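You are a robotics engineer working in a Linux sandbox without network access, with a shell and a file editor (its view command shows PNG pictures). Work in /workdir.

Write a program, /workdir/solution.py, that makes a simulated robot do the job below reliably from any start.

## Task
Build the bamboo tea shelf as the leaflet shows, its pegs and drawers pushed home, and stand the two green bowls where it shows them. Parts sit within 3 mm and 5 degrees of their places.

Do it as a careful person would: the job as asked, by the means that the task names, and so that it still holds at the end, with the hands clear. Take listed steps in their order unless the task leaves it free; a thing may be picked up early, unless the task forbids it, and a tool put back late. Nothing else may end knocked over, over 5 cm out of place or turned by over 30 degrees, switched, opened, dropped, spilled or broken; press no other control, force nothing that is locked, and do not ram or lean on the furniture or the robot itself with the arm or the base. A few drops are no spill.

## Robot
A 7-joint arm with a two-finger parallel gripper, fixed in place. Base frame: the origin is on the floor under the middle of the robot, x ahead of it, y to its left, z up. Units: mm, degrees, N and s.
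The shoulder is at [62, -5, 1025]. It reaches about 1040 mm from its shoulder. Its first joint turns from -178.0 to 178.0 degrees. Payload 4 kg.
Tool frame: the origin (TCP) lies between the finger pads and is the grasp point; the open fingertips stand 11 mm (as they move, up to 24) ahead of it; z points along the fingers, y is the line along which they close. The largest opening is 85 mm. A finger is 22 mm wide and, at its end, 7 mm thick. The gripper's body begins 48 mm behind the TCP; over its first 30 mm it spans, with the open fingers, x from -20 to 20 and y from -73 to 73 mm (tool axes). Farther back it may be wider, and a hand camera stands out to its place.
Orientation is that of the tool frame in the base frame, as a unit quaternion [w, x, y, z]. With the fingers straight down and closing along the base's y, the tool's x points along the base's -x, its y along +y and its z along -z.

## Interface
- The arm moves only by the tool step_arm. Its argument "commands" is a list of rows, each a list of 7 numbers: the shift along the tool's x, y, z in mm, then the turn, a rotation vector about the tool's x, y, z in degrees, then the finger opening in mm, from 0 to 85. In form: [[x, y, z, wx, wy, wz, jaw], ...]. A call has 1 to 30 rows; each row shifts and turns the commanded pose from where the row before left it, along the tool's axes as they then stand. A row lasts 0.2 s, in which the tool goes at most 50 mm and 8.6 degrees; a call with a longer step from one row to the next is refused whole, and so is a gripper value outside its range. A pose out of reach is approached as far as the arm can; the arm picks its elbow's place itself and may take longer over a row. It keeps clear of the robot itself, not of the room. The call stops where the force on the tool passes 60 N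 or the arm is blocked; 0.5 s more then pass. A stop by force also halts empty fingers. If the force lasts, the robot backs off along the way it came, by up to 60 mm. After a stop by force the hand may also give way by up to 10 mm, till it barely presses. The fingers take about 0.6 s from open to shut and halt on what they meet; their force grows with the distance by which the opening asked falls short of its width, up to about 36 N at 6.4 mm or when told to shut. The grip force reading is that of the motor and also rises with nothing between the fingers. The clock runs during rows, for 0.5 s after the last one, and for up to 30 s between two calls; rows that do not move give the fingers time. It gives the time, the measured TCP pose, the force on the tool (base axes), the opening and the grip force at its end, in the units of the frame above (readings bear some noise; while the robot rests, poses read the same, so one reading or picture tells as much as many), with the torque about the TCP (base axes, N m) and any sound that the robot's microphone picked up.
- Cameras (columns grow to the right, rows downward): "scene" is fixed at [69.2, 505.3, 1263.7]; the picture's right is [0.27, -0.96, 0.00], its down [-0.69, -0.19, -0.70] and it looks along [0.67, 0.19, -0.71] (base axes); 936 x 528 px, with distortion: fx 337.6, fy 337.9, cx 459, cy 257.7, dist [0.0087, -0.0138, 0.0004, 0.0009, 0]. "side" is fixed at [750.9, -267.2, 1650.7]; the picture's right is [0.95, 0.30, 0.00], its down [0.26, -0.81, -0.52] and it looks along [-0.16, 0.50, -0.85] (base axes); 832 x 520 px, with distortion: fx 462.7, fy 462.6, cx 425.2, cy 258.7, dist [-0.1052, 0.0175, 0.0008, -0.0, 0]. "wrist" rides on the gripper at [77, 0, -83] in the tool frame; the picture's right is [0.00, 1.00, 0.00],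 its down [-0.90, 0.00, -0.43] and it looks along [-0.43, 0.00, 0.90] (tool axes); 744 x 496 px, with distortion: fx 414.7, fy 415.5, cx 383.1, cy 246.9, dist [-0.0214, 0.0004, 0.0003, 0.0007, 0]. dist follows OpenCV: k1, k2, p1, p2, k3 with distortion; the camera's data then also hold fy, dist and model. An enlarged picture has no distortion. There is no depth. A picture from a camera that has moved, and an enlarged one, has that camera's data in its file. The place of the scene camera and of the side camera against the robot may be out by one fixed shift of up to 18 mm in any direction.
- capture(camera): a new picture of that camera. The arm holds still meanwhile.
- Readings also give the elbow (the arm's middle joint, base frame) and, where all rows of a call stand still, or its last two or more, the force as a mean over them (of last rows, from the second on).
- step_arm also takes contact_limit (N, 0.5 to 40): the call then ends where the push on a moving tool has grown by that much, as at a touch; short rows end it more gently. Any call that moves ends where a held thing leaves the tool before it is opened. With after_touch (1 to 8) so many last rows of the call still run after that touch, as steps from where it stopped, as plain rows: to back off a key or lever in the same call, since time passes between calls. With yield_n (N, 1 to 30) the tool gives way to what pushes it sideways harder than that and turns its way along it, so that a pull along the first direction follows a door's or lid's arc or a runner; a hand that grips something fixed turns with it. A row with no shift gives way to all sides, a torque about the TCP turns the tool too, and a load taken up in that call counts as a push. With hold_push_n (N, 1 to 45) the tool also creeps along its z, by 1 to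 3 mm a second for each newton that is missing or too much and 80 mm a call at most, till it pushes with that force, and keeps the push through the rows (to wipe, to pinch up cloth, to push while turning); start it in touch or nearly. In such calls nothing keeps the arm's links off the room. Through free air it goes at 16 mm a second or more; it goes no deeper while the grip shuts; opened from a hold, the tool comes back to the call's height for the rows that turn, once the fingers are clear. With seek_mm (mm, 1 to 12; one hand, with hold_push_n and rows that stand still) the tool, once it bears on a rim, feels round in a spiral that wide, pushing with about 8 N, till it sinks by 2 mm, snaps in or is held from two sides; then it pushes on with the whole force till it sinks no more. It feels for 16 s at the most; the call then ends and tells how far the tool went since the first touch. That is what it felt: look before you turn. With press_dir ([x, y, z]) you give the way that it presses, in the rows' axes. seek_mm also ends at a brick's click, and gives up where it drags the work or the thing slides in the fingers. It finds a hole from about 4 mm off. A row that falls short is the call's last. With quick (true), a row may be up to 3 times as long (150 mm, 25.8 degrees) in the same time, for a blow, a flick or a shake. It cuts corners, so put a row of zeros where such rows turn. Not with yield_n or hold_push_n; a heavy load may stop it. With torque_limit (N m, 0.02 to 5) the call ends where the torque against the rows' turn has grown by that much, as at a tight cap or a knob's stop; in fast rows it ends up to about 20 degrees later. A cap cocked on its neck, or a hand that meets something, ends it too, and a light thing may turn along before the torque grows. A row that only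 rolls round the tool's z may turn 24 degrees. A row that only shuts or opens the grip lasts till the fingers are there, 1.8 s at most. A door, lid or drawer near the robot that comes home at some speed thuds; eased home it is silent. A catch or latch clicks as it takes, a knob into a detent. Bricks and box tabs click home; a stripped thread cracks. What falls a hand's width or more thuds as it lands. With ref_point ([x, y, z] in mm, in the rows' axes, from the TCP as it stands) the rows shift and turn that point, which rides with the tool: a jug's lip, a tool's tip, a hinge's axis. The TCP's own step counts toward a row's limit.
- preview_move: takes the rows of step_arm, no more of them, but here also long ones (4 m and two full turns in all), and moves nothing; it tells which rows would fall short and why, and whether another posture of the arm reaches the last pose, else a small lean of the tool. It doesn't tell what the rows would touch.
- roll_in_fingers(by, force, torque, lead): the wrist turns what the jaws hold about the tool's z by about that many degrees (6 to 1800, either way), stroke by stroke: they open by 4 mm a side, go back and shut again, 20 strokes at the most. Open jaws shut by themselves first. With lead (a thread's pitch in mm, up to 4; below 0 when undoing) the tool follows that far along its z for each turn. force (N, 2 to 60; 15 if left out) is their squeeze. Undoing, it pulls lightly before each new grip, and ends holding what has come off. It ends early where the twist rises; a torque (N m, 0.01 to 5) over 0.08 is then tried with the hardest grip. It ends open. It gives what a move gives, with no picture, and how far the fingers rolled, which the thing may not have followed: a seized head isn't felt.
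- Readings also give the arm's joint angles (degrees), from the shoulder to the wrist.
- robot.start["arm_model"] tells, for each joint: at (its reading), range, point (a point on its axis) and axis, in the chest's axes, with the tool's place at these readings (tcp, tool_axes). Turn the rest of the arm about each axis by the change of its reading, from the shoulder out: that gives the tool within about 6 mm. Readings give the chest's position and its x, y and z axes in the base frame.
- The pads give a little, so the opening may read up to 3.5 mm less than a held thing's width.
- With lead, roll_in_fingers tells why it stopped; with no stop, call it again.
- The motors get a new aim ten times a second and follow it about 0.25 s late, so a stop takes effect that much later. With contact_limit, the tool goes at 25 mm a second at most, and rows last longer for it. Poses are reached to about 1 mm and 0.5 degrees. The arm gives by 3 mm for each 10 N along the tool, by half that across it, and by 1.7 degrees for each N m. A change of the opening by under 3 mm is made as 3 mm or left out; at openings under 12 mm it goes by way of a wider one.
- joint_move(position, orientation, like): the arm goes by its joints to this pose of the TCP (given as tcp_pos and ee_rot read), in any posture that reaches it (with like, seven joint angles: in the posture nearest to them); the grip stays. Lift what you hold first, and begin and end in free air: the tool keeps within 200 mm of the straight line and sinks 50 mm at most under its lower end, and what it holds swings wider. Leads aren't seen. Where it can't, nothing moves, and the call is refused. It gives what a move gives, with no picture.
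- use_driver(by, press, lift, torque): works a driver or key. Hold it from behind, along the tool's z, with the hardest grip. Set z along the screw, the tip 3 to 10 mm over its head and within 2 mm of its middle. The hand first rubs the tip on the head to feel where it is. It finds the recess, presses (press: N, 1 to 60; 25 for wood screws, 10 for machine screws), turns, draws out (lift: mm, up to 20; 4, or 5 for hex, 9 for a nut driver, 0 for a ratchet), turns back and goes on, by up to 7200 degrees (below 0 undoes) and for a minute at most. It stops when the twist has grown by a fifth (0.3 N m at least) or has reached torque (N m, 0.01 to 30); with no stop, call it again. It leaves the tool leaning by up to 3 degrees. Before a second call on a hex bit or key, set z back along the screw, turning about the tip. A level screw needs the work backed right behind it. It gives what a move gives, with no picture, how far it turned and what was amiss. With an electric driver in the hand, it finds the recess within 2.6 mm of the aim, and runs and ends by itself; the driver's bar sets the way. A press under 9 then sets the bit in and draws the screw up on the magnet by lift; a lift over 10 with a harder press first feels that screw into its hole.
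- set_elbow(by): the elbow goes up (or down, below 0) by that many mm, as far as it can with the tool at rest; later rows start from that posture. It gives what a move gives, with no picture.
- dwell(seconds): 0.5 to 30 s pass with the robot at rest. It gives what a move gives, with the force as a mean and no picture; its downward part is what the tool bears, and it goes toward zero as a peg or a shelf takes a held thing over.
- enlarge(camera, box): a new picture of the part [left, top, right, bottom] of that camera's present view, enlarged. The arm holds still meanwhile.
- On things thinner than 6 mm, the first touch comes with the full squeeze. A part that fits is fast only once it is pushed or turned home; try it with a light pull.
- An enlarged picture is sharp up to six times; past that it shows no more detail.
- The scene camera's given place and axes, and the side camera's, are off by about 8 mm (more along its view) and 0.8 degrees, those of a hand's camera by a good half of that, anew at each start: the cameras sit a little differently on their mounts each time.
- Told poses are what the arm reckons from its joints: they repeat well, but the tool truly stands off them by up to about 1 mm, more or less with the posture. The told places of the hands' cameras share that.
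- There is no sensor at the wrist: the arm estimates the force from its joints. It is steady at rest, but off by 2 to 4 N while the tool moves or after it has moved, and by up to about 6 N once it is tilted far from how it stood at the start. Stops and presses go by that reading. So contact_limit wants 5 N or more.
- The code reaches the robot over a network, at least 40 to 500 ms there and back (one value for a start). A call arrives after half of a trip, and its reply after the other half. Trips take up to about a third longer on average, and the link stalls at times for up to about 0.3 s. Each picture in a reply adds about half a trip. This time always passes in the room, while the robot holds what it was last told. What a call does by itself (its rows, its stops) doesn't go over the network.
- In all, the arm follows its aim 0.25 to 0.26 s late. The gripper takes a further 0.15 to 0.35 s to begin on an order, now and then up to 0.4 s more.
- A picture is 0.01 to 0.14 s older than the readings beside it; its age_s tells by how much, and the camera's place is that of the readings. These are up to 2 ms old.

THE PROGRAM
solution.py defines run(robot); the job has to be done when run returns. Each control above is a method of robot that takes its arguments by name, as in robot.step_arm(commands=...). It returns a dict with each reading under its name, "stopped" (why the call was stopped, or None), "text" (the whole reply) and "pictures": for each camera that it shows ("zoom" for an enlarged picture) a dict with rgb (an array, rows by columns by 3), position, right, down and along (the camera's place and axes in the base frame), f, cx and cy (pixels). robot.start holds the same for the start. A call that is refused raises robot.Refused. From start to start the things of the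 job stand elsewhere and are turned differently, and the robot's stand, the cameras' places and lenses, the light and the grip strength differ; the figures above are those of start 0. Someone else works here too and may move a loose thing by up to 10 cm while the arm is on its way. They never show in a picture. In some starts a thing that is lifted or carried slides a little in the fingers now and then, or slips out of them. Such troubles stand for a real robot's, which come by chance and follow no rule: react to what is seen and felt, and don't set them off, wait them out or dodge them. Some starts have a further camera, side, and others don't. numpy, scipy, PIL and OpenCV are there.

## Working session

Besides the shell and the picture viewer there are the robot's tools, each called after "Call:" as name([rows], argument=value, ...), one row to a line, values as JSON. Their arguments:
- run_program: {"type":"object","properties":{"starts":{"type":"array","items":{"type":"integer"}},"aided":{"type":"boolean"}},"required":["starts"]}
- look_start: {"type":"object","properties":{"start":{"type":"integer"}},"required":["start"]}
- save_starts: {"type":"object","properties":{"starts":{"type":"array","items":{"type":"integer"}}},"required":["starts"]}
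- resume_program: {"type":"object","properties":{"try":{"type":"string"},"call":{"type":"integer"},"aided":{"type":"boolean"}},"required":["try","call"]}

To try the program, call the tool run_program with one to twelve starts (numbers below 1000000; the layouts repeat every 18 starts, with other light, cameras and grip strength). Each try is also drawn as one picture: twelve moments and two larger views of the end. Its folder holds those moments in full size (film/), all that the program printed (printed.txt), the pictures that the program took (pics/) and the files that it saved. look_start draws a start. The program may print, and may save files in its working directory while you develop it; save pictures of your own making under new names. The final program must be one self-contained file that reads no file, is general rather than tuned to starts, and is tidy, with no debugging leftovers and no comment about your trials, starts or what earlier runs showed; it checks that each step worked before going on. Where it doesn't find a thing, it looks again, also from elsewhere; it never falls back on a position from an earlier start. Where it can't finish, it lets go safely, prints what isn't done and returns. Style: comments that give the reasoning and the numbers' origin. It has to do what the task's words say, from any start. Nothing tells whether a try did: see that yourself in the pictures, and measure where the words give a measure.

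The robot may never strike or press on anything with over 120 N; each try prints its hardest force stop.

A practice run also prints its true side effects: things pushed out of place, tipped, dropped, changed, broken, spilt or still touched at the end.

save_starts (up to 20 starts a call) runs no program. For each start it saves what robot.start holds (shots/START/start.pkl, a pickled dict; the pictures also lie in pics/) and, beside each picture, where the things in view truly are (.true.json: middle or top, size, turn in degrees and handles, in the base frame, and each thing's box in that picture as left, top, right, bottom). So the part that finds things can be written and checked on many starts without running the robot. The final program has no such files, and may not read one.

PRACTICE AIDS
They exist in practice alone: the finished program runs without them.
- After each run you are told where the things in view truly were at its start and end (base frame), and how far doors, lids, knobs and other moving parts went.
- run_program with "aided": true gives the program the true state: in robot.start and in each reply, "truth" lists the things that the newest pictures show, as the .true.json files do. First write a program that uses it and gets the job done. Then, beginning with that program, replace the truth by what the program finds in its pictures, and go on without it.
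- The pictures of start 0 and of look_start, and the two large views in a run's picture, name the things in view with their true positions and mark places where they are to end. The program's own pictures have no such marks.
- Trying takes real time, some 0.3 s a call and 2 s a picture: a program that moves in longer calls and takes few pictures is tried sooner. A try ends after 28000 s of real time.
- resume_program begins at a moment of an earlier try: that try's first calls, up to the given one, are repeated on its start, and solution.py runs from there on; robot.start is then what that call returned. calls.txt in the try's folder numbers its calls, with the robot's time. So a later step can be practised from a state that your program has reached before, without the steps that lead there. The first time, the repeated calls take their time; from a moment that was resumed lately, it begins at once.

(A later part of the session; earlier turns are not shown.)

```bash
cd /workdir; wc -l src/*.py; cat src/60_job.py
```

```text
   223 src/10_geometry.py
   247 src/20_kit.py
   403 src/30_vision.py
   229 src/50_arm.py
   276 src/60_job.py
   280 src/70_survey.py
   509 src/80_build.py
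   149 src/90_main.py
  2316 total

# ------------------------------------------------------------------ the bench

DOWN = np.diag([-1.0, 1, -1, 1])   # fingers down, closing along y, the camera on the -x side


class Thing:
    def __init__(self, kind, T):
        self.kind, self.pose, self.shape = kind, T, SHAPES[kind]
        self.place = None      # its place in the shelf's axes, once it is built in
        self.lost = False      # it is not where `pose` says

    @property
    def middle(self):
        return apply(self.pose, self.shape.middle)


class Bench:
    """What is on the table, and the moves and looks that every step needs."""

    def __init__(self, robot):
        self.arm = Arm(robot)
        self.things, self.table = [], None
        self.outline = None    # the lines round all things as they first lay; the table reaches at least that far
        self.held, self.grip, self.in_hand = None, None, None
        self.failed = []       # poses of the tool at which something went wrong

    def others(self, *leave_out):
        """What may hide a thing from the camera."""
        return [(t.shape, t.pose, -0.2 if t.place is not None or t.kind in FIXTURES else 1.0) for t in self.things
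                if t not in leave_out and t is not self.held and not t.lost]

    def clearance(self, points, leave_out=(), most=30.0):
        """The least distance, up to `most`, between points and the table or the things on it."""
        least = most if self.table is None else min(most, points[:, 2].min() - self.table)
        lo, hi = points.min(0), points.max(0)
        for thing in self.things:
            middle = thing.middle
            if least < 0 or thing in leave_out or thing is self.held or thing.lost or (
                    np.linalg.norm(middle - middle.clip(lo, hi)) > thing.shape.radius + least):
                continue
            local = apply(inv(thing.pose), points)
            local = local[((local > thing.shape.lo - least) & (local < thing.shape.hi + least)).all(1)]
            if len(local):
                least = min(least, thing.shape.gap(local).min())
        return least

    def buried(self, points, *leave_out):
        """Which of the points lie in the table or in a thing."""
        hit = points[:, 2] < self.table
        for shape, T, _ in self.others(*leave_out):
            near = np.flatnonzero(np.linalg.norm(points - apply(T, shape.middle), axis=1) < shape.radius)
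            hit[near] |= shape.gap(apply(inv(T), points[near])) < 0
        return hit

    def edge_risk(self, point):
        """From 0 well inside the outline to 1 on it: a part that falls can tumble on for about 150 mm."""
        return max(0.0, 1 + (self.outline @ np.r_[point[:2], 1]).max() / 150)

    def load(self):
        """Points on the hand and on what it holds, in the tool's axes."""
        points = hand_points(int(round(self.arm.gap)))
        return np.vstack([points, apply(self.in_hand, self.held.shape.surface)]) if self.held else points

    def room(self, tool, gap, *leave_out):
        """The clearance of the hand at a pose, with the fingers that far open."""
        return self.clearance(apply(tool, hand_points(int(round(gap)))), leave_out)

    def in_sight(self, tool, gap, points, *leave_out):
        """The share of some points that the hand's camera would see; it takes in 81 by 59 degrees."""
        camera = tool @ CAMERA_IN_TOOL
        local = apply(inv(camera), points)
        seen = (np.abs(local[:, :2]) < local[:, 2:] * (0.85, 0.57)).all(1)
        hand = [(finger_shape(gap), tool, 0)] + ([(self.held.shape, tool @ self.in_hand, 0)] if self.held else [])
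        for shape, T, _ in self.others(*leave_out) + hand:
            seen &= ~shape.blocks(apply(inv(T), points), apply(inv(T), camera[:3, 3]))
        return seen.mean()

    def awkward(self, tools):
        """A quick cost of tool poses: their lean, their reach, and whether one like them has failed before."""
        leaning = np.degrees(np.arccos(np.clip(-tools[:, 2, 2], -1, 1)))
        cost = np.where(leaning < 66, (leaning / 40) ** 2 + self.arm.kinematics.guess(tools), np.inf)
        for T in self.failed:
            cost += 1.5 * (np.linalg.norm(tools[:, :3, 3] - T[:3, 3], axis=1) < 40) * (
                np.einsum("nij,ij->n", tools[:, :3, :3], T[:3, :3]) > 2.9)
        return cost

    def tight(self, tool, stations, *leave_out):
        """What little room and a strained posture add to that, at a pose and the (pose, opening) round it."""
        kinematics, room = self.arm.kinematics, 4.0
        for T, gap in stations:
            room = min(room, self.room(T, gap, *leave_out))
            if room < 0.7:
                return np.inf
        joints, strain = kinematics.solve([tool])
        if np.isfinite(strain[0]):
            strain = kinematics.follow([joints[0]] * len(stations), [T for T, _ in stations])[1]
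        return max(0, strain.max() - kinematics.guess(tool[None])[0]) + (4 - room) / 6

    def _route(self, goal, joints):
        """The lowest way to a pose that clears everything: up, round as the joints would go, down."""
        arm, kinematics = self.arm, self.arm.kinematics
        start, load = arm.aim, self.load()
        far = distance(start, goal)[0] > 140
        snug = min(25.0, *(self.clearance(apply(T, load)) - 2 for T in (start, goal)))
        for level in min(start[2, 3], goal[2, 3]) + np.r_[-500, 0:400:20]:
            up, down = kinematics.rise(start, level), kinematics.rise(goal, level)[::-1]
            q = kinematics.follow([arm.joints, joints], [up[-1], down[0]])[0]
            count = int(np.clip(np.abs(q[1] - q[0]).max() / 5, 2, 22))
            way = list(kinematics.forward(np.linspace(q[0], q[1], count + 1))[0][1:-1]) if far or count > 6 else []
            points = [apply(T, load) for T in blend([up[-1]] + way + [down[0]], 20)]
            # A loose thing may have been moved since it was seen; those are up to 55 mm high.
            low = far and self.table is not None and min(p[:, 2].min() for p in points) < self.table + 70
            if not low and all(self.clearance(p) >= (25 if far else snug) for p in points):
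                return up, way, down + [goal], q[1]
        raise OutOfReach("no free way for the hand")

    def travel(self, goal, then=()):
        """Go through free air to a pose, in a posture that also reaches the poses `then`."""
        arm, kinematics = self.arm, self.arm.kinematics
        joints, strain = kinematics.solve([goal])
        if not np.isfinite(strain[0]):
            raise OutOfReach("a pose is out of reach")
        up, way, down, over = self._route(goal, joints[0])
        path = up + way + down
        if not arm.reaches(*path, *then):
            # Going by the joints, the tool may stray and sink by 50 mm, so that is done higher up.
            level = max(up[-1][2, 3], down[0][2, 3]) + 70
            path = kinematics.rise(goal, level)[::-1] + [goal]
            if not arm.move(*kinematics.rise(arm.aim, level), step=40) and arm.stopped:
                raise Trouble("the arm did not get where it should: " + arm.stopped)
            arm.swing(path[0], kinematics.follow(over, path[0])[0][0])
            if not arm.reaches(*path, *then):
                raise OutOfReach("a pose is out of reach")
        arm.glide(*path, step=40, twist=8, rest=1)

    def open_to(self, tool):
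        """Whether the hand, with what it holds, can stand at a pose to take a picture."""
        if self.held and self.clearance(apply(tool @ self.in_hand, self.held.shape.surface)) < 15:
            return False
        return self.room(tool, self.arm.gap) > 15 and self.arm.kinematics.solve([tool])[1][0] < 3

    def looks(self, tools, count, look=None):
        """Pictures from the first `count` of some tool poses that the hand can get to."""
        views = []
        for tool in tools:
            if len(views) < count and self.open_to(tool):
                with contextlib.suppress(OutOfReach):
                    self.travel(tool)
                    views.append((look or self.arm.look)())
        return views


# ------------------------------------------------------------------ choosing a grip

Plan = collections.namedtuple("Plan", "cost grip start goal last")
FROM_ABOVE = [shift(z=40), SAME]


class Planner:
    """Finds grips that work at both ends of a part's way, if need be by way of places to set it down."""

    def __init__(self, bench, thing):
        self.bench, self.thing, self.grips = bench, thing, grips(thing.kind)
        self.twins = np.array(TWINS.get(thing.kind, [SAME]))

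    def stages(self, rest):
        """The poses in which the part could be set down, lying that way, clear of other things."""
        bench, shape, poses = self.bench, self.thing.shape, []
        lying = rest @ shift(*-shape.middle)
        lying = raised(lying, -apply(lying, shape.corners)[:, 2].min())
        for mat in bench.things:
            for (x, y), yaw in itertools.product(SPOTS.get(mat.kind, ()), range(0, 360, 30)):
                T = shift(*apply(mat.pose, (x, y, 0))[:2], bench.table + 8) @ turn(EZ, yaw) @ lying
                if bench.clearance(apply(raised(T, 13), shape.surface), (self.thing, mat)) > 20:
                    poses.append(T)
        return np.array(poses).reshape(-1, 4, 4)

    def _rough(self, poses, approach, floor):
        """A lower bound of the cost of each grip with the part at each of some poses, all the same way up."""
        bench, poses = self.bench, approach[-1] @ poses
        tools = np.array([g.tool for g in self.grips])
        usable = [i for i, (g, T) in enumerate(zip(self.grips, poses[0] @ tools)) if T[2, 2] < -0.4 and all(
            (hand_points(round(gap)) @ T[2, :3]).min() + T[2, 3] > floor for gap in (g.width, g.opening))]
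        tools = (poses[None] @ tools[usable, None]).reshape(-1, 4, 4)
        cost = bench.awkward(tools)
        # Most grips that fail do so by the fingers' edges alone.
        for edge in np.array([finger_edges(g.width, g.opening) for g in self.grips])[usable].transpose(1, 0, 2):
            left = np.flatnonzero(np.isfinite(cost))
            points = np.einsum("nij,nj->ni", tools[left, :3, :3], edge[left // len(poses)]) + tools[left, :3, 3]
            cost[left[bench.buried(points, self.thing)]] = np.inf
        # A part that slides in sideways wants the camera ahead of the fingers, where it sees the opening.
        way = (approach[-1] - approach[-2])[:2, 3]
        if np.linalg.norm(way) > 1:
            cost += 2.5 * (1 - unit(tools[:, :2, 0]) @ unit(way))
        table = np.full((len(self.grips), len(poses)), np.inf, np.float32)
        table[usable] = cost.reshape(-1, len(poses))
        return table

    def _costs(self, poses, approach, floor):
        """The same by grip, pose and twin turn."""
        return np.stack([self._rough(poses @ twin, approach, floor) for twin in self.twins], 2)

    def choice(self, T):
        """About how many grips get at the part if it lies at T."""
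        return np.isfinite(self._costs(T[None], FROM_ABOVE, self.bench.table)).sum()

    def _exact(self, grip, end, approach):
        """What tight room and a strained posture add, with the part coming to `end` by the shifts `approach`."""
        tools = [a @ end @ grip.tool for a in approach]
        stations = [(t, grip.width) for t in tools] + [(backed(tools[-1], way), grip.opening) for way in (0, 30, 80)]
        cost = self.bench.tight(tools[-1], stations, self.thing)
        # The camera should see the part there.
        points = apply(approach[-1] @ end, self.thing.shape.surface[::7])
        return cost + 2 * (np.isfinite(cost) and self.bench.in_sight(tools[-1], grip.width, points, self.thing) < 0.05)

    @staticmethod
    def _chain(own, cost):
        """The cheapest chain of up to four legs (grip, from, to) from the first pose to the last, and its cost,
        given what each grip costs by itself and at each pose. Setting the part down costs 1."""
        reached, trail, ends = np.r_[0, np.full(cost.shape[1] - 1, np.inf)].astype(cost.dtype), [], []
        for _ in range(min(4, cost.shape[1] - 1)):
            taking = reached + cost
            leaving = (own + taking.min(1))[:, None] + cost
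            trail.append((taking.argmin(1), leaving.argmin(0)))
            reached = leaving.min(0) + 1
            ends.append(reached[-1] - 1)
            reached[[0, -1]] = np.inf
        legs, to = [], cost.shape[1] - 1
        for source, grip in trail[np.argmin(ends)::-1]:
            legs.insert(0, (grip[to], source[grip[to]], to))
            to = legs[0][1]
        return legs, min(ends)

    def _search(self, poses, cost, approach, most):
        """The first leg of the cheapest chain. Only the grips on chains that look cheapest are worked out in
        full, and the longer that takes, the more a chain may cost over the least conceivable."""
        usable = np.flatnonzero(np.isfinite(cost).any(2).sum(1) > 1)
        options, cost, done, best = [self.grips[g] for g in usable], cost[usable], set(), None
        own, least = np.float32([g.cost for g in options]), cost.min(2)
        for count in range(2000 if options else 0):
            legs, total = self._chain(own, least)
            if total > (best.cost - 0.3 - count / 150 if best else most):
                break
            holds = [(g, at, cost[g, at].argmin()) for g, *ends in legs for at in ends]
            for g, at, twin in sorted(set(holds) - done, key=lambda hold: (hold[1] + 1) % len(poses)):
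                done.add((g, at, twin))
                way = approach if at == len(poses) - 1 else FROM_ABOVE
                if options[g].fits:
                    extra = self._exact(options[g], poses[at] @ self.twins[twin], way)
                else:
                    extra = own[g] = np.inf
                cost[g, at, twin] += extra
                least[g, at], total = cost[g, at].min(), total + extra
                if np.isinf(extra):
                    break
            if total < (best.cost if best else most):
                start, goal = (poses[at] @ self.twins[twin] for _, at, twin in holds[:2])
                best = Plan(total, options[legs[0][0]], start, goal, len(legs) == 1)
        return best

    def plan(self, goal, approach):
        """The next leg of the part's way, or None."""
        bench, approach = self.bench, [goal @ a @ inv(goal) for a in approach]
        ends = [self.thing.pose[None], goal[None]]
        first, last = (self._costs(T, way, bench.table) for T, way in zip(ends, (FROM_ABOVE, approach)))
        direct = self._search(np.vstack(ends), np.hstack([first, last]), approach, 10)
        # A grip that costs more than this is so awkward that two easy ones may be better.
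        if direct and direct.cost < 3:
            return direct
        stages = [poses for poses in map(self.stages, STAGE_RESTS.get(self.thing.kind, [SAME])) if len(poses)]
        # The part will not lie just as planned, so there the hand keeps 2 mm over the 8 mm board.
        costs = [self._costs(poses, FROM_ABOVE, bench.table + 10)
                 + np.float32([[2 * bench.edge_risk(apply(T, self.thing.shape.middle))] for T in poses]) for poses in stages]
        return self._search(np.vstack([ends[0], *stages, ends[1]]), np.hstack([first, *costs, last]), approach,
                            direct.cost if direct else 30) or direct
```

```bash
cd /workdir; cat src/80_build.py
```

```text
# ------------------------------------------------------------------ building

# The slots leave 0.5 mm a side, and the arm scatters by as much, so a tenon may need a few tries. These are
# the shifts across its thickness and along its width, where chamfers help.
PECKS = [(0, 0), (0.6, 0), (-0.6, 0), (0, 0), (1.1, 0), (-1.1, 0), (0.3, 1), (-0.3, -1), (1.7, 0), (-1.7, 0),
         (0.8, -1.5), (-0.8, 1.5)]
# Likewise up and sideways for a drawer.
PROBES = [(0, 0), (-1, 0), (1, 0), (-2, 0), (-0.5, 1.5), (-0.5, -1.5), (2, 0)]


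class Builder(Scout):
    """Takes the parts and builds them in, checking each by the hand's camera."""

    def __init__(self, robot):
        super().__init__(robot)
        self.working = None    # the tool's pose that the present try is about
        self.way_out = None    # the shift that gets the hand out of where it is working
        self.source = None     # where the held part was taken from

    # -------------------------------------------------------------- taking and letting go

    def pick(self, thing, plan):
        """Look at a part from two sides, then take it. False if it lies too differently for the plan."""
        arm, grip = self.arm, plan.grip
        twin = inv(thing.pose) @ plan.start
        tool = self.working = plan.start @ grip.tool
        arm.jaw = 85.0
        views = self.looks([backed(tool, 110) @ shift(*side) for side in ((0, 100), (0, -100), (-70, 0), (70, 0))], 1)
        close = [arm.close_up(view, thing.shape, thing.pose) for view in views]
        self.travel(backed(tool, 80), [tool])
        views.append(arm.look())
        if not self.check_loose(views, thing.middle, 140):
            self.working = None
            raise Trouble(f"the {thing.kind}, or something next to it, is not where it was")
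        self.refit(thing, close + [arm.close_up(views[-1], thing.shape, thing.pose)], 1.5)
        if thing.kind == "bowl":
            # Nothing shows how a bowl is turned about its own axis, so that stays as planned.
            thing.pose = thing.pose @ turn(EZ, difference(thing.pose @ twin, plan.start)[5])
        self.source = thing.pose @ twin
        tool = self.source @ grip.tool
        off, askew = distance(tool, self.working)
        if off > 25 or askew > 20 or min(self.room(tool, gap, thing) for gap in (grip.opening, grip.width)) < 0.3:
            return False
        arm.jaw = grip.opening
        arm.glide(backed(tool, 60), backed(tool, 40), rest=1)
        self.way_out = -50 * tool[:3, 2]
        if not arm.move(tool, step=5, contact_limit=8):
            if distance(arm.tool, tool)[0] > 3:
                raise Trouble(f"the fingers met something on the way to the {thing.kind}")
            arm.move(backed(arm.aim, 1))
        arm.fingers(0)
        if not grip.feels_right(arm.gap):
            arm.fingers(grip.opening)
            thing.lost = True
            raise Trouble(f"the fingers did not close on the {thing.kind}")
        # Closing, the pads centre the part and turn it square with them; it still lies as it did.
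        off = difference(arm.tool, tool) * (1, 0, 1, 0, 1, 0)
        self.held, self.grip, self.in_hand = thing, grip, small_pose(off) @ inv(grip.tool)
        self.way_out = 40 * EZ
        # One picture tells little about depth. Now the part's height and tilt are known and the picture
        # tells the rest; later it can only have slid down and tilted.
        self.in_hand = self.fit_held(self.picture_of_held()[1], 1.5, 0.05, 0.1)[1]
        arm.glide(raised(arm.aim, 15), step=4)
        self.carry_inward()
        self.way_out = None
        return True

    def carry_inward(self):
        """Lift the held part clear. One that lay near the table's edge is brought in over the table as it rises,
        as far as there is room."""
        arm, load = self.arm, self.load()
        middle = apply(arm.aim @ self.in_hand, self.held.shape.middle)
        ways = [np.zeros(3)] + [apply(turn(EZ, a), (r, 0, 0)) for a in range(0, 360, 30) for r in (50, 100, 150)]
        for way in sorted(ways, key=lambda w: self.edge_risk(middle + w) + np.linalg.norm(w) / 400):
            path = [raised(arm.aim, 10), shift(*way[:2], 35) @ arm.aim]
            if not way.any() or (all(self.clearance(apply(T, load)) > 10 for T in blend(path, 15))
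                                 and arm.kinematics.follow(arm.joints, path[-1])[1][0] < 4 and arm.reaches(*path)):
                return arm.glide(*path, step=25)

    def picture_of_held(self):
        view = self.arm.look()
        return view, self.arm.close_up(view, self.held.shape, view.tool @ self.in_hand)

    def fit_held(self, view, across, down, tilt, sunk=0, swing=0):
        """Fit the held part, which between the pads can slide across and down, and tilt about the line along
        which they close; a round one turns other ways too. Gives the share of edges seen and its pose."""
        sinking = -view.tool[2, :3]
        pads = shift(z=tip_reach(self.grip.width) - 8) @ turn(EY, np.degrees(np.arctan2(sinking[0], sinking[2])))
        shape = Shape.union([(self.held.shape, inv(pads) @ self.in_hand)])
        other = min(tilt, 2) if self.grip.round else 0.4
        T, share, count = fit(shape, view.tool @ pads @ shift(z=sunk) @ turn(EY, swing), [view],
                              [across, 0.5, down, other, tilt, other], self.others(), max(across, down, 2))
        if count < 15:
            # The shelf hides it, so the picture says nothing either way.
            return 0.5, self.in_hand
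        return share, inv(view.tool) @ T @ inv(pads) @ self.in_hand if share >= 0.5 else self.in_hand

    def follow_held(self, view):
        """Fit the held part where it was; if that fits badly, where it may have slid or swung to. The right pose
        shows about 0.9 of the edges, and a wrong one up to 0.75."""
        best = self.fit_held(view, 0.05, 3, 2)
        for sunk in (5, 10, 15, 20) if best[0] < 0.85 else ():
            best = max(best, self.fit_held(view, 0.05, 3, 2, sunk), key=lambda f: f[0] + 0.05 * (f is best))
        for reach, swing in [(5, 0), (12, 0)] + [(10, side * a) for a in range(15, 91, 15) for side in (-1, 1)]:
            if best[0] < (0.75 if swing else 0.85):
                moved = self.fit_held(view, reach, reach, 2 * reach, swing=swing)
                if moved[0] > best[0] + (0.2 if swing else 0.1):
                    best = moved
        return best

    def look_holding(self):
        """A picture, from which the part's pose in the fingers is found anew: it may have slid."""
        if not self.grip.feels_right(self.arm.gap):
            raise Trouble(f"the {self.held.kind} is not between the pads as it was")
        view, close = self.picture_of_held()
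        share, in_hand = self.follow_held(close)
        if share < 0.5:
            raise Trouble(f"the {self.held.kind} does not show in the fingers as it should")
        # Along the line of sight a peg's fit scatters by more than its hole allows, so only a slide across it counts.
        was, now = (apply(T, self.held.shape.corners) - CAMERA_IN_TOOL[:3, 3] for T in (self.in_hand, in_hand))
        if self.held.kind != "peg" or np.linalg.norm(np.cross(now, unit(was)), axis=1).max() > 2:
            self.in_hand = in_hand
        return view

    def carrying(self, T):
        """The tool's pose that puts the held part at T."""
        return T @ inv(self.in_hand)

    def let_go(self, T):
        arm, self.held.pose = self.arm, T
        arm.fingers(self.grip.opening)
        self.held, self.way_out = None, -50 * arm.aim[:3, 2]
        arm.glide(backed(arm.aim, 25), step=8)
        arm.glide(backed(arm.aim, 55), rest=1)
        self.way_out = None

    def set_down(self, goal):
        """Stand the held part on a free spot."""
        self.working = self.carrying(goal)
        self.travel(raised(self.working, 35), [self.working])
        self.in_hand = self.fit_held(self.arm.look(), 3, 5, 8)[1]
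        self.way_out = 40 * EZ
        self.arm.move(raised(self.carrying(goal), 12), raised(self.carrying(goal), -6), step=3, contact_limit=6)
        self.let_go(goal)

    def pushes(self, thing, way):
        """The tool's poses, with their stations, from which the shut fingers can slide a part along a way."""
        ahead, points = unit(way), apply(thing.pose, thing.shape.surface)
        floor, top = max(points[:, 2].min(), self.table), points[:, 2].max()
        leans = [SAME] + [turn(apply(turn(EZ, a), ahead), tilt) for tilt in (20, 40, 55) for a in range(0, 360, 45)]
        # The fingertips go just over what the part lies on, or over a grey board next to it. What stands on
        # its edge is to be tipped over.
        heights = (2.5, 10.5) if top - floor < 50 else (top - floor - 15,)
        for leaning, roll, aside, up in itertools.product(leans, range(0, 360, 90), (0, 7, -7), heights):
            tool = backed(leaning @ turn(EZ, heading(way) + roll) @ DOWN, tip_reach(0))
            hand = apply(tool, hand_points(0))
            at = np.r_[thing.middle[:2], floor + up - hand[:, 2].min()] + aside * np.cross(EZ, ahead)
            low = hand[hand[:, 2] + at[2] < top + 4] + at
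            touching = [back for back in range(0, int(thing.shape.radius) + 40, 3) if floor + up < top - 4
                        and thing.shape.gap(apply(inv(thing.pose), low - back * ahead)).min() < 0]
            if touching:
                start = shift(*at - (touching[-1] + 7) * ahead) @ tool
                yield start, [(T, 0) for T in blend([backed(start, 50), start, shift(*way) @ start], 12)[::-1]]

    def push_out(self, thing):
        """Where no grip gets at a part, slide it into the open. False if there is no way to."""
        arm, planner, points = self.arm, Planner(self, thing), apply(raised(thing.pose, 3), thing.shape.surface)
        snug = min(self.clearance(points, (thing,)), 1) - 1
        ways = [apply(turn(EZ, a), (r, 0, 0)) for a in range(0, 360, 15) for r in (45, 85)]
        ways = [w for w in ways if all(self.clearance(points + t * w, (thing,)) > snug for t in np.linspace(0.1, 1, 10))]
        ways.sort(key=lambda w: planner.choice(shift(*w) @ thing.pose) * (self.edge_risk(thing.middle + w) - 1.1))
        for way in ways[:12]:
            start = self.easiest(list(self.pushes(thing, way)), thing)
            if start is not None:
                arm.jaw = 0.0
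                self.travel(backed(start, 50), [start])
                self.way_out = -50 * start[:3, 2]
                if arm.move(start, step=4, contact_limit=7):
                    arm.move(shift(*way) @ start, step=4, contact_limit=8)
                    arm.move(shift(*-5 * unit(way)) @ arm.aim, step=3)
                arm.glide(backed(arm.aim, 50), step=8)
                self.way_out = None
                return True
        return False

    def at_shelf(self, point):
        x, y, _ = apply(inv(self.plinth.pose), point)
        return abs(x) < 160 and abs(y) < 70

    def fetch(self, step):
        """Take a part for a step, with a grip that lets it be built in."""
        goal = self.plinth.pose @ step.place
        for _ in range(6):
            loose = [t for t in self.things if t.kind == step.kind and t.place is None and not t.lost]
            plans = [(t, Planner(self, t).plan(goal, step.approach)) for t in loose]
            plans = [p for p in plans if p[1]]
            if not plans:
                pushed = any(self.push_out(thing) for thing in loose)
                # Even if none was pushed, they may lie otherwise than it seemed, so they are looked for anew.
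                for thing in loose:
                    thing.lost = True
                raise (Trouble if pushed else Missing)(f"no {step.kind} can be taken as it lies")
            # One that lies on or against the shelf would be in the way of the others.
            thing, plan = min(plans, key=lambda p: p[1].cost - 5 * self.at_shelf(p[0].middle))
            if self.pick(thing, plan):
                if plan.last:
                    # From here on the part's axes are those that it will have in the shelf.
                    twin = inv(plan.goal) @ goal
                    self.in_hand, self.source = self.in_hand @ twin, self.source @ twin
                    return
                self.set_down(plan.goal)
        raise Trouble(f"no {step.kind} could be taken")

    # -------------------------------------------------------------- putting in

    def home(self, step, views):
        """Where the part has to go, as the pictures show the parts that take it."""
        base = [t for t in self.built() if t.kind in step.base]
        along = 1.7 if step.kind == "peg" else 0.7
        T, _ = self.fit_built(base, views, [along, 0.7, 0.5, 0.05, 0.05, 0.3], 2.5, self.sway)
        return T @ leaning(step.kind, step.place, self.sway)

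    def standing(self, close, base):
        """Find the held part's pose in the fingers while it rests level with a pose, which gives its height and tilt."""
        flat = difference(base, close.tool @ self.in_hand) * (1, 1, 0, 0, 0, 1)
        self.in_hand = inv(close.tool) @ base @ small_pose(flat)
        self.in_hand = self.fit_held(close, 2, 0.05, 0.1)[1]

    def retake_peg(self, step):
        """Pictures tell a peg's height and tilt in the fingers less well than its hole asks. So lay it flat on the
        short board, behind its tenon, and take it anew."""
        arm, tool = self.arm, self.carrying(self.site(step) @ shift(50))
        opening = self.grip.width + 9
        if min(self.room(raised(tool, up), opening) for up in (0, 10, 20)) < 0.3:
            return
        self.travel(raised(tool, 35), [tool])
        self.way_out = 35 * EZ
        arm.glide(raised(tool, 14), step=8)
        arm.move(tool, step=2, rest=1, contact_limit=6)
        arm.fingers(opening)
        arm.fingers(0)
        if not self.grip.feels_right(arm.gap):
            raise Trouble("the fingers did not close on the peg")
        self.standing(self.picture_of_held()[1], self.site(step))
        arm.glide(raised(arm.aim, 35), step=6)
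        self.way_out = None

    def place(self, step):
        arm, thing, home = self.arm, self.held, self.site(step)
        self.working = self.carrying(home @ step.out(step.short))
        # From higher up and to the side, the held part does not hide its place.
        base = np.vstack([apply(t.pose, t.shape.points) for t in self.built() if t.kind in step.base])
        base = base[np.argsort(np.linalg.norm(base - home[:3, 3], axis=1))[:400:2]]
        sides = ((0, -60, 75), (0, 40, 75), (0, 0, 75), (0, 110, 195))
        tools = [shift(*self.plinth.pose[:3, :3] @ side) @ self.carrying(home @ step.hover) for side in sides]
        views = self.looks(sorted(tools, key=lambda T: self.in_sight(T, arm.gap, base) < 0.08), 1, self.look_holding)
        if views:
            self.fit_shelf(views, 6)
        if step.kind == "peg":
            self.retake_peg(step)
        home = self.site(step)
        self.travel(raised(self.carrying(home @ step.hover), 30), [self.carrying(home @ step.out(step.short))])
        self.look_holding()
        if self.room(self.carrying(home @ step.out(step.short)), self.grip.width) < -2:
            raise Trouble(f"the {thing.kind} has moved in the fingers, so that the hand has no room")
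        # What slides in may have got under a board, so it has to come back before it goes up.
        self.way_out = home[:3, :3] @ step.way * -30 + 5 * step.level * EZ
        if not arm.move(raised(self.carrying(home @ step.hover), 2 * step.level), step=5, rest=1, contact_limit=7):
            raise Trouble(f"the {thing.kind} met something on the way to its place")
        self.way_out = home[:3, :3] @ step.way * -(step.engage - step.short + 12)
        if not {"peg": self.slide_peg, "drawer": self.slide_drawer}.get(step.kind, self.lower_in)(step, views):
            raise Trouble(f"the {thing.kind} does not go in")
        if step.kind == "bowl":
            self.centre_bowl(step)
        thing.place = step.place
        self.let_go(arm.tool @ self.in_hand)

    def against_home(self, step):
        """The held part's pose in the axes of its home, by a new picture of both."""
        view = self.look_holding()
        self.fit_shelf([view], 5 if step.level else 1.5)
        return inv(self.home(step, [view])) @ view.tool @ self.in_hand

    def lower_in(self, step, views):
        arm, shape = self.arm, self.held.shape
        for count, nudge in enumerate(PECKS):
            if count % 3 == 0:
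                arm.glide(raised(arm.aim, 9 * (count > 0)), rest=1)
                seen = views + [self.look_holding()]
                self.fit_shelf(seen, 2.5)
                home = self.home(step, seen)
            aim = home @ shift(*nudge)
            arm.glide(self.carrying(aim @ step.out(step.engage + 4)), step=4)
            arm.move(self.carrying(aim @ step.out(-3)), step=2, contact_limit=6)
            height = difference(home, arm.tool @ self.in_hand)[2]
            if height < 4.5:
                if step.engage:
                    # 3 mm of the arm's give are about 10 N.
                    arm.move(raised(arm.aim, -3), step=1, rest=1)
                    arm.move(raised(arm.aim, 3), step=1.5, rest=1)
                # A board that rests on a tenon with one end sinks at the fingers all the same.
                if apply(self.against_home(step), shape.corners)[:, 2].max() < shape.hi[2] + 4.5:
                    return True
                height -= 8
            arm.glide(raised(arm.aim, max(3, step.engage + 4 - height)), step=3)
        return False

    def centre_bowl(self, step):
        """Nothing guides a bowl to its place, and it may hang askew. So it is let stand by itself, and shifted
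        till a picture shows it there."""
        arm = self.arm
        for _ in range(3):
            arm.fingers(self.grip.opening)
            arm.move(raised(arm.aim, arm.tool[2, 3] - arm.aim[2, 3]), rest=1)
            view = arm.look()
            home = self.home(step, [view])
            stands, share, _ = fit(self.held.shape, home, [view], [3, 3, 0.5, 0.05, 0.05, 0.05], self.others(), 5)
            if share < 0.5:
                return
            self.in_hand = inv(view.tool) @ stands
            # The arm gets to a pose within about this much.
            if np.linalg.norm(difference(home, stands)[:2]) < 0.7:
                return
            arm.fingers(0)
            goal = shift(*(home - stands)[:2, 3]) @ arm.aim
            arm.move(raised(arm.aim, 5), raised(goal, 5), step=1.5, rest=1)
            arm.move(goal, step=1.5, rest=1, contact_limit=8)

    def slide_drawer(self, step, views):
        """The shelf would move before the arm feels it, so a picture has to show that the drawer has entered."""
        arm = self.arm
        # One corner goes in first, 3 mm clear of its upright, and is then brought up against that, which
        # leaves the other corner all the play.
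        skew = shift(51.5, 28) @ turn(EZ, 5) @ shift(-51.5, -28)
        for up, aside in PROBES:
            seen = views + [self.look_holding()]
            self.fit_shelf(seen, 3)
            aim = self.home(step, seen) @ shift(-aside, 0, up)
            before, inside = aim @ step.out(step.engage + 5), aim @ step.out(step.engage - 7)
            path = [inside @ shift(-3) @ skew, inside @ shift(1) @ skew, inside @ shift(1), inside]
            arm.move(self.carrying(before @ shift(-3) @ skew), step=2, rest=1, contact_limit=6)
            arm.move(*map(self.carrying, path), step=1.5, twist=1, rest=1, contact_limit=8)
            if -self.against_home(step)[1, 3] < step.engage - 3.5:
                arm.move(self.carrying(aim @ step.out(step.short)), step=2, rest=1, contact_limit=8)
                if -self.against_home(step)[1, 3] < step.engage - 11:
                    return True
            depth = difference(aim @ step.hover, arm.aim @ self.in_hand)[1]
            arm.glide(shift(*aim[:3, 1] * -depth) @ arm.aim, step=3)
            arm.glide(raised(arm.aim, 2), rest=1)
            views = []
        return False

    def wiggle(self, step, aim, first, last):
        """Move the held peg's tip from one depth in the hole to another, circling by a little more than its play:
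        eight rows and 2.5 mm a round, and one more round at the end."""
        depths = np.r_[np.linspace(first, last, 8 * round(abs(last - first) / 2.5) + 1)[1:], [last] * 8]
        angles = np.pi / 4 * np.arange(len(depths))
        offsets = np.r_[np.c_[0 * angles, 0.7 * np.cos(angles), 1.1 * np.sin(angles)], [(0, 0, 0)]]
        path = [aim @ step.out(step.engage - depth) @ shift(*offset) for depth, offset in zip([*depths, last], offsets)]
        self.arm.move(*map(self.carrying, path), rest=1, contact_limit=14)

    def entered(self, step):
        """How deep the held peg's tip is in its hole, by a new picture; it may have taken the upper frame along."""
        view, base = self.arm.look(), [t for t in self.built() if t.kind in step.base]
        fits = [(*self.fit_built(base, [view], [0.5, 0.7, 0.5, 0.05, 0.05, 0.3], 1.5, sway), sway)
                for sway in step.place[0, 0] * np.arange(-2, 12)]
        T, _, sway = max(fits, key=lambda f: f[1])
        return step.engage + difference(T @ leaning(step.kind, step.place, sway), view.tool @ self.in_hand)[0]

    def slide_peg(self, step, views):
        """The least drag takes the upper frame along, and a leaning tenon jams the peg. So the peg circles as it
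        goes in: each time that it comes free, the frame drops back upright, over the peg."""
        arm, deep = self.arm, step.engage - step.short
        for up in (0, 1.2, -1.2):
            seen = views + [self.look_holding()]
            self.fit_shelf(seen, 3)
            # The height is the one at which the peg was taken anew.
            aim = self.home(step, seen)
            aim[2, 3] = self.site(step)[2, 3] + up
            arm.move(self.carrying(aim @ step.out(step.engage + 3)), step=2, rest=1, contact_limit=7)
            # The frame gives by 10 mm before the whole shelf slides, so a picture is due that often.
            for first, last in ((-2, deep - 10), (deep - 10, deep)):
                self.wiggle(step, aim, first, last)
                depth = self.entered(step)
                if depth < 0.6 * last:
                    break
            else:
                return True
            arm.move(self.carrying(aim @ step.out(step.engage - depth)), step=2, contact_limit=14)
            self.wiggle(step, aim, depth, -6)
            arm.glide(raised(arm.aim, 2), rest=1)
            views = []
        return False

    # -------------------------------------------------------------- checking and pushing home

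    def look_at(self, step):
        """Two pictures of a part's place, from in front of the shelf and from two sides."""
        point = apply(step.place, SHAPES[step.kind].middle)
        front = point + (0, -60 - 30 * (step.kind == "drawer"), 0)
        self.arm.jaw = 85.0
        return self.looks([aimed(self.plinth.pose, at, yaw, tilt, way) for way in (130, 190) for at, yaw, tilt in (
            (front, 90, 0), (front, 270, 0), (point, 180, 30), (front, 120, 20), (front, 240, 20), (point, 0, 0))], 2)

    def way_left(self, thing, step, views):
        """How far a part has yet to be pushed; None if it does not show at its place, nor on its way in."""
        home = self.plinth.pose @ step.place
        ways = range(-10 * (step.kind == "peg"), step.engage - 5, 5) if step.level else [0]
        starts = [home @ shift(*(-by * step.way)) for by in ways]
        fits = [fit(thing.shape, T, views, [2, 2, 1, 1.5, 1.5, 2], self.others(thing), 3.5) for T in starts]
        T, share, count = max(fits, key=lambda f: f[1] * f[2] / (f[2] + 10))
        off = difference(home, T)
        left = -off[:3] @ step.way if step.level else 0.0
        askew = np.linalg.norm(off[3:5] if thing.kind == "bowl" else off[3:])
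        # The task allows 3 mm and 5 degrees. What no joint holds is judged more strictly, and what is only
        # part way in has more play.
        allowed = (2.7 if step.engage else 2.3) + 0.08 * abs(left)
        if share < 0.5 or np.linalg.norm(off[:3] + left * step.way) > allowed or askew > 4.5 + 0.2 * abs(left):
            return None
        thing.pose = T
        return left

    def easiest(self, options, *leave_out):
        """Of some (pose, stations) for the tool, the pose that is easiest for the arm; None if none will do."""
        costs, best = self.awkward(np.array([tool for tool, _ in options]).reshape(-1, 4, 4)), (np.inf, None)
        for i in np.argsort(costs):
            if costs[i] < min(best[0], 6):
                best = min(best, (costs[i] + self.tight(*options[i], *leave_out), options[i][0]), key=lambda b: b[0])
        self.working = best[1]
        return self.working

    def squeeze_peg(self, step, left):
        """Pinch the peg's head and the tenon together over the shaft. The far finger comes to the tenon first and
        stays there, so the frame bears none of the push, and if it leans, it is set upright."""
        arm, home = self.arm, self.plinth.pose @ step.place
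        # At home the head's end is at -15 and the tenon's far face at 10. Each pad starts 12 mm clear.
        far = 22 + 1.5 * max(self.sway * step.place[0, 0], 0)
        near = max(-27 - max(left, 0), far - 85)
        middle, opening, options = (near + far) / 2, far - near, []
        for yaw, tilt in itertools.product((90, 270), (0, 10, -10, 20, -20)):
            # The fingertips stay 2.5 mm over the shaft.
            tips = shift(middle, 0, 10.5 + 4 * np.sin(np.radians(abs(tilt)))) @ turn(EZ, yaw) @ turn(EY, tilt) @ DOWN
            tool = home @ backed(tips, tip_reach(opening))
            options.append((tool, [(backed(tool, way), opening) for way in (0, 40)]))
        tool = self.easiest(options, *[t for t in self.built() if t.kind == "peg"])
        if tool is None:
            raise Trouble("the hand finds no room to push the peg")
        arm.jaw = opening
        self.travel(backed(tool, 40), [tool])
        self.way_out = -40 * tool[:3, 2]
        if not arm.move(tool, step=3, contact_limit=6):
            raise Trouble("the fingers met something on the way to the peg")
        pads = [(near, x) for x in np.linspace(far, 10, 3)[1:]]
        pads += [(x, 10) for x in np.linspace(near, -15, int((-15 - near) / 4) + 1)[1:]]
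        for a, b in pads:
            # The fingertips reach further as they close, so the hand backs off by as much.
            arm.jaw = b - a
            arm.move(shift(*home[:3, 0] * ((a + b) / 2 - middle)) @ backed(tool, tip_reach(b - a) - tip_reach(opening)), rest=1)
        arm.fingers(0)
        arm.fingers(max(arm.gap, 25) + 12)
        arm.glide(backed(arm.aim, 45), step=10)
        self.way_out = None

    def push_drawer(self, drawer, step, left, further):
        """Push the knob with the shut fingers, to where it is when the drawer's front is flush."""
        arm, home = self.arm, self.plinth.pose @ step.place
        options = []
        for tilt, roll in itertools.product(range(10, 60, 10), (0, 90, 180, 270)):
            tool = turn(EX, tilt) @ turn(EZ, roll) @ DOWN
            points = apply(tool, hand_points(0))
            lowest = points[:, 2].min()
            front = points[(np.abs(points[:, 0]) < 7) & (points[:, 2] < lowest + 14)]
            lead = front[front[:, 1].argmax()]
            tool = home @ shift(0, further - 45 - lead[1], 21 - lead[2]) @ tool
            start = shift(*home[:3, 1] * -(left + further + 8)) @ tool
            options.append((tool, [(tool, 0), (start, 0), (raised(start, 50), 0)]))
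        tool = self.easiest(options, drawer)
        if tool is None:
            raise Trouble("the hand finds no room to push the drawer")
        start = shift(*home[:3, 1] * -(left + further + 8)) @ tool
        arm.jaw = 0.0
        self.travel(raised(start, 50), [start, tool])
        self.way_out = home[:3, :3] @ (0, -25, 25)
        if not arm.move(start, step=5, contact_limit=7):
            raise Trouble("the fingers met something on the way to the drawer")
        arm.move(tool, step=2, rest=1, contact_limit=10)
        arm.glide(shift(*home[:3, 1] * -25) @ arm.aim, step=6)
        arm.glide(raised(arm.aim, 50))
        self.way_out = None

    def settle(self, thing, step):
        """See that a part is at its place, and push a peg or a drawer till it is home."""
        for pushes in range(5):
            left = self.way_left(thing, step, self.register([self.arm.look()], 5)) if step.engage and not step.level else None
            if left is None:
                left = self.way_left(thing, step, self.register(self.look_at(step), 5))
            if left is None:
                thing.place = None
                raise Trouble(f"the {thing.kind} is not at its place")
            if not step.level or (-1.9 < left < 1.2 and pushes):
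                return
            if thing.kind == "peg":
                self.squeeze_peg(step, left)
            else:
                # The plinth's back rail stops a drawer 1 mm past flush.
                self.push_drawer(thing, step, left, 1.0 + 0.7 * pushes)
        raise Trouble(f"the {thing.kind} does not go home")
```

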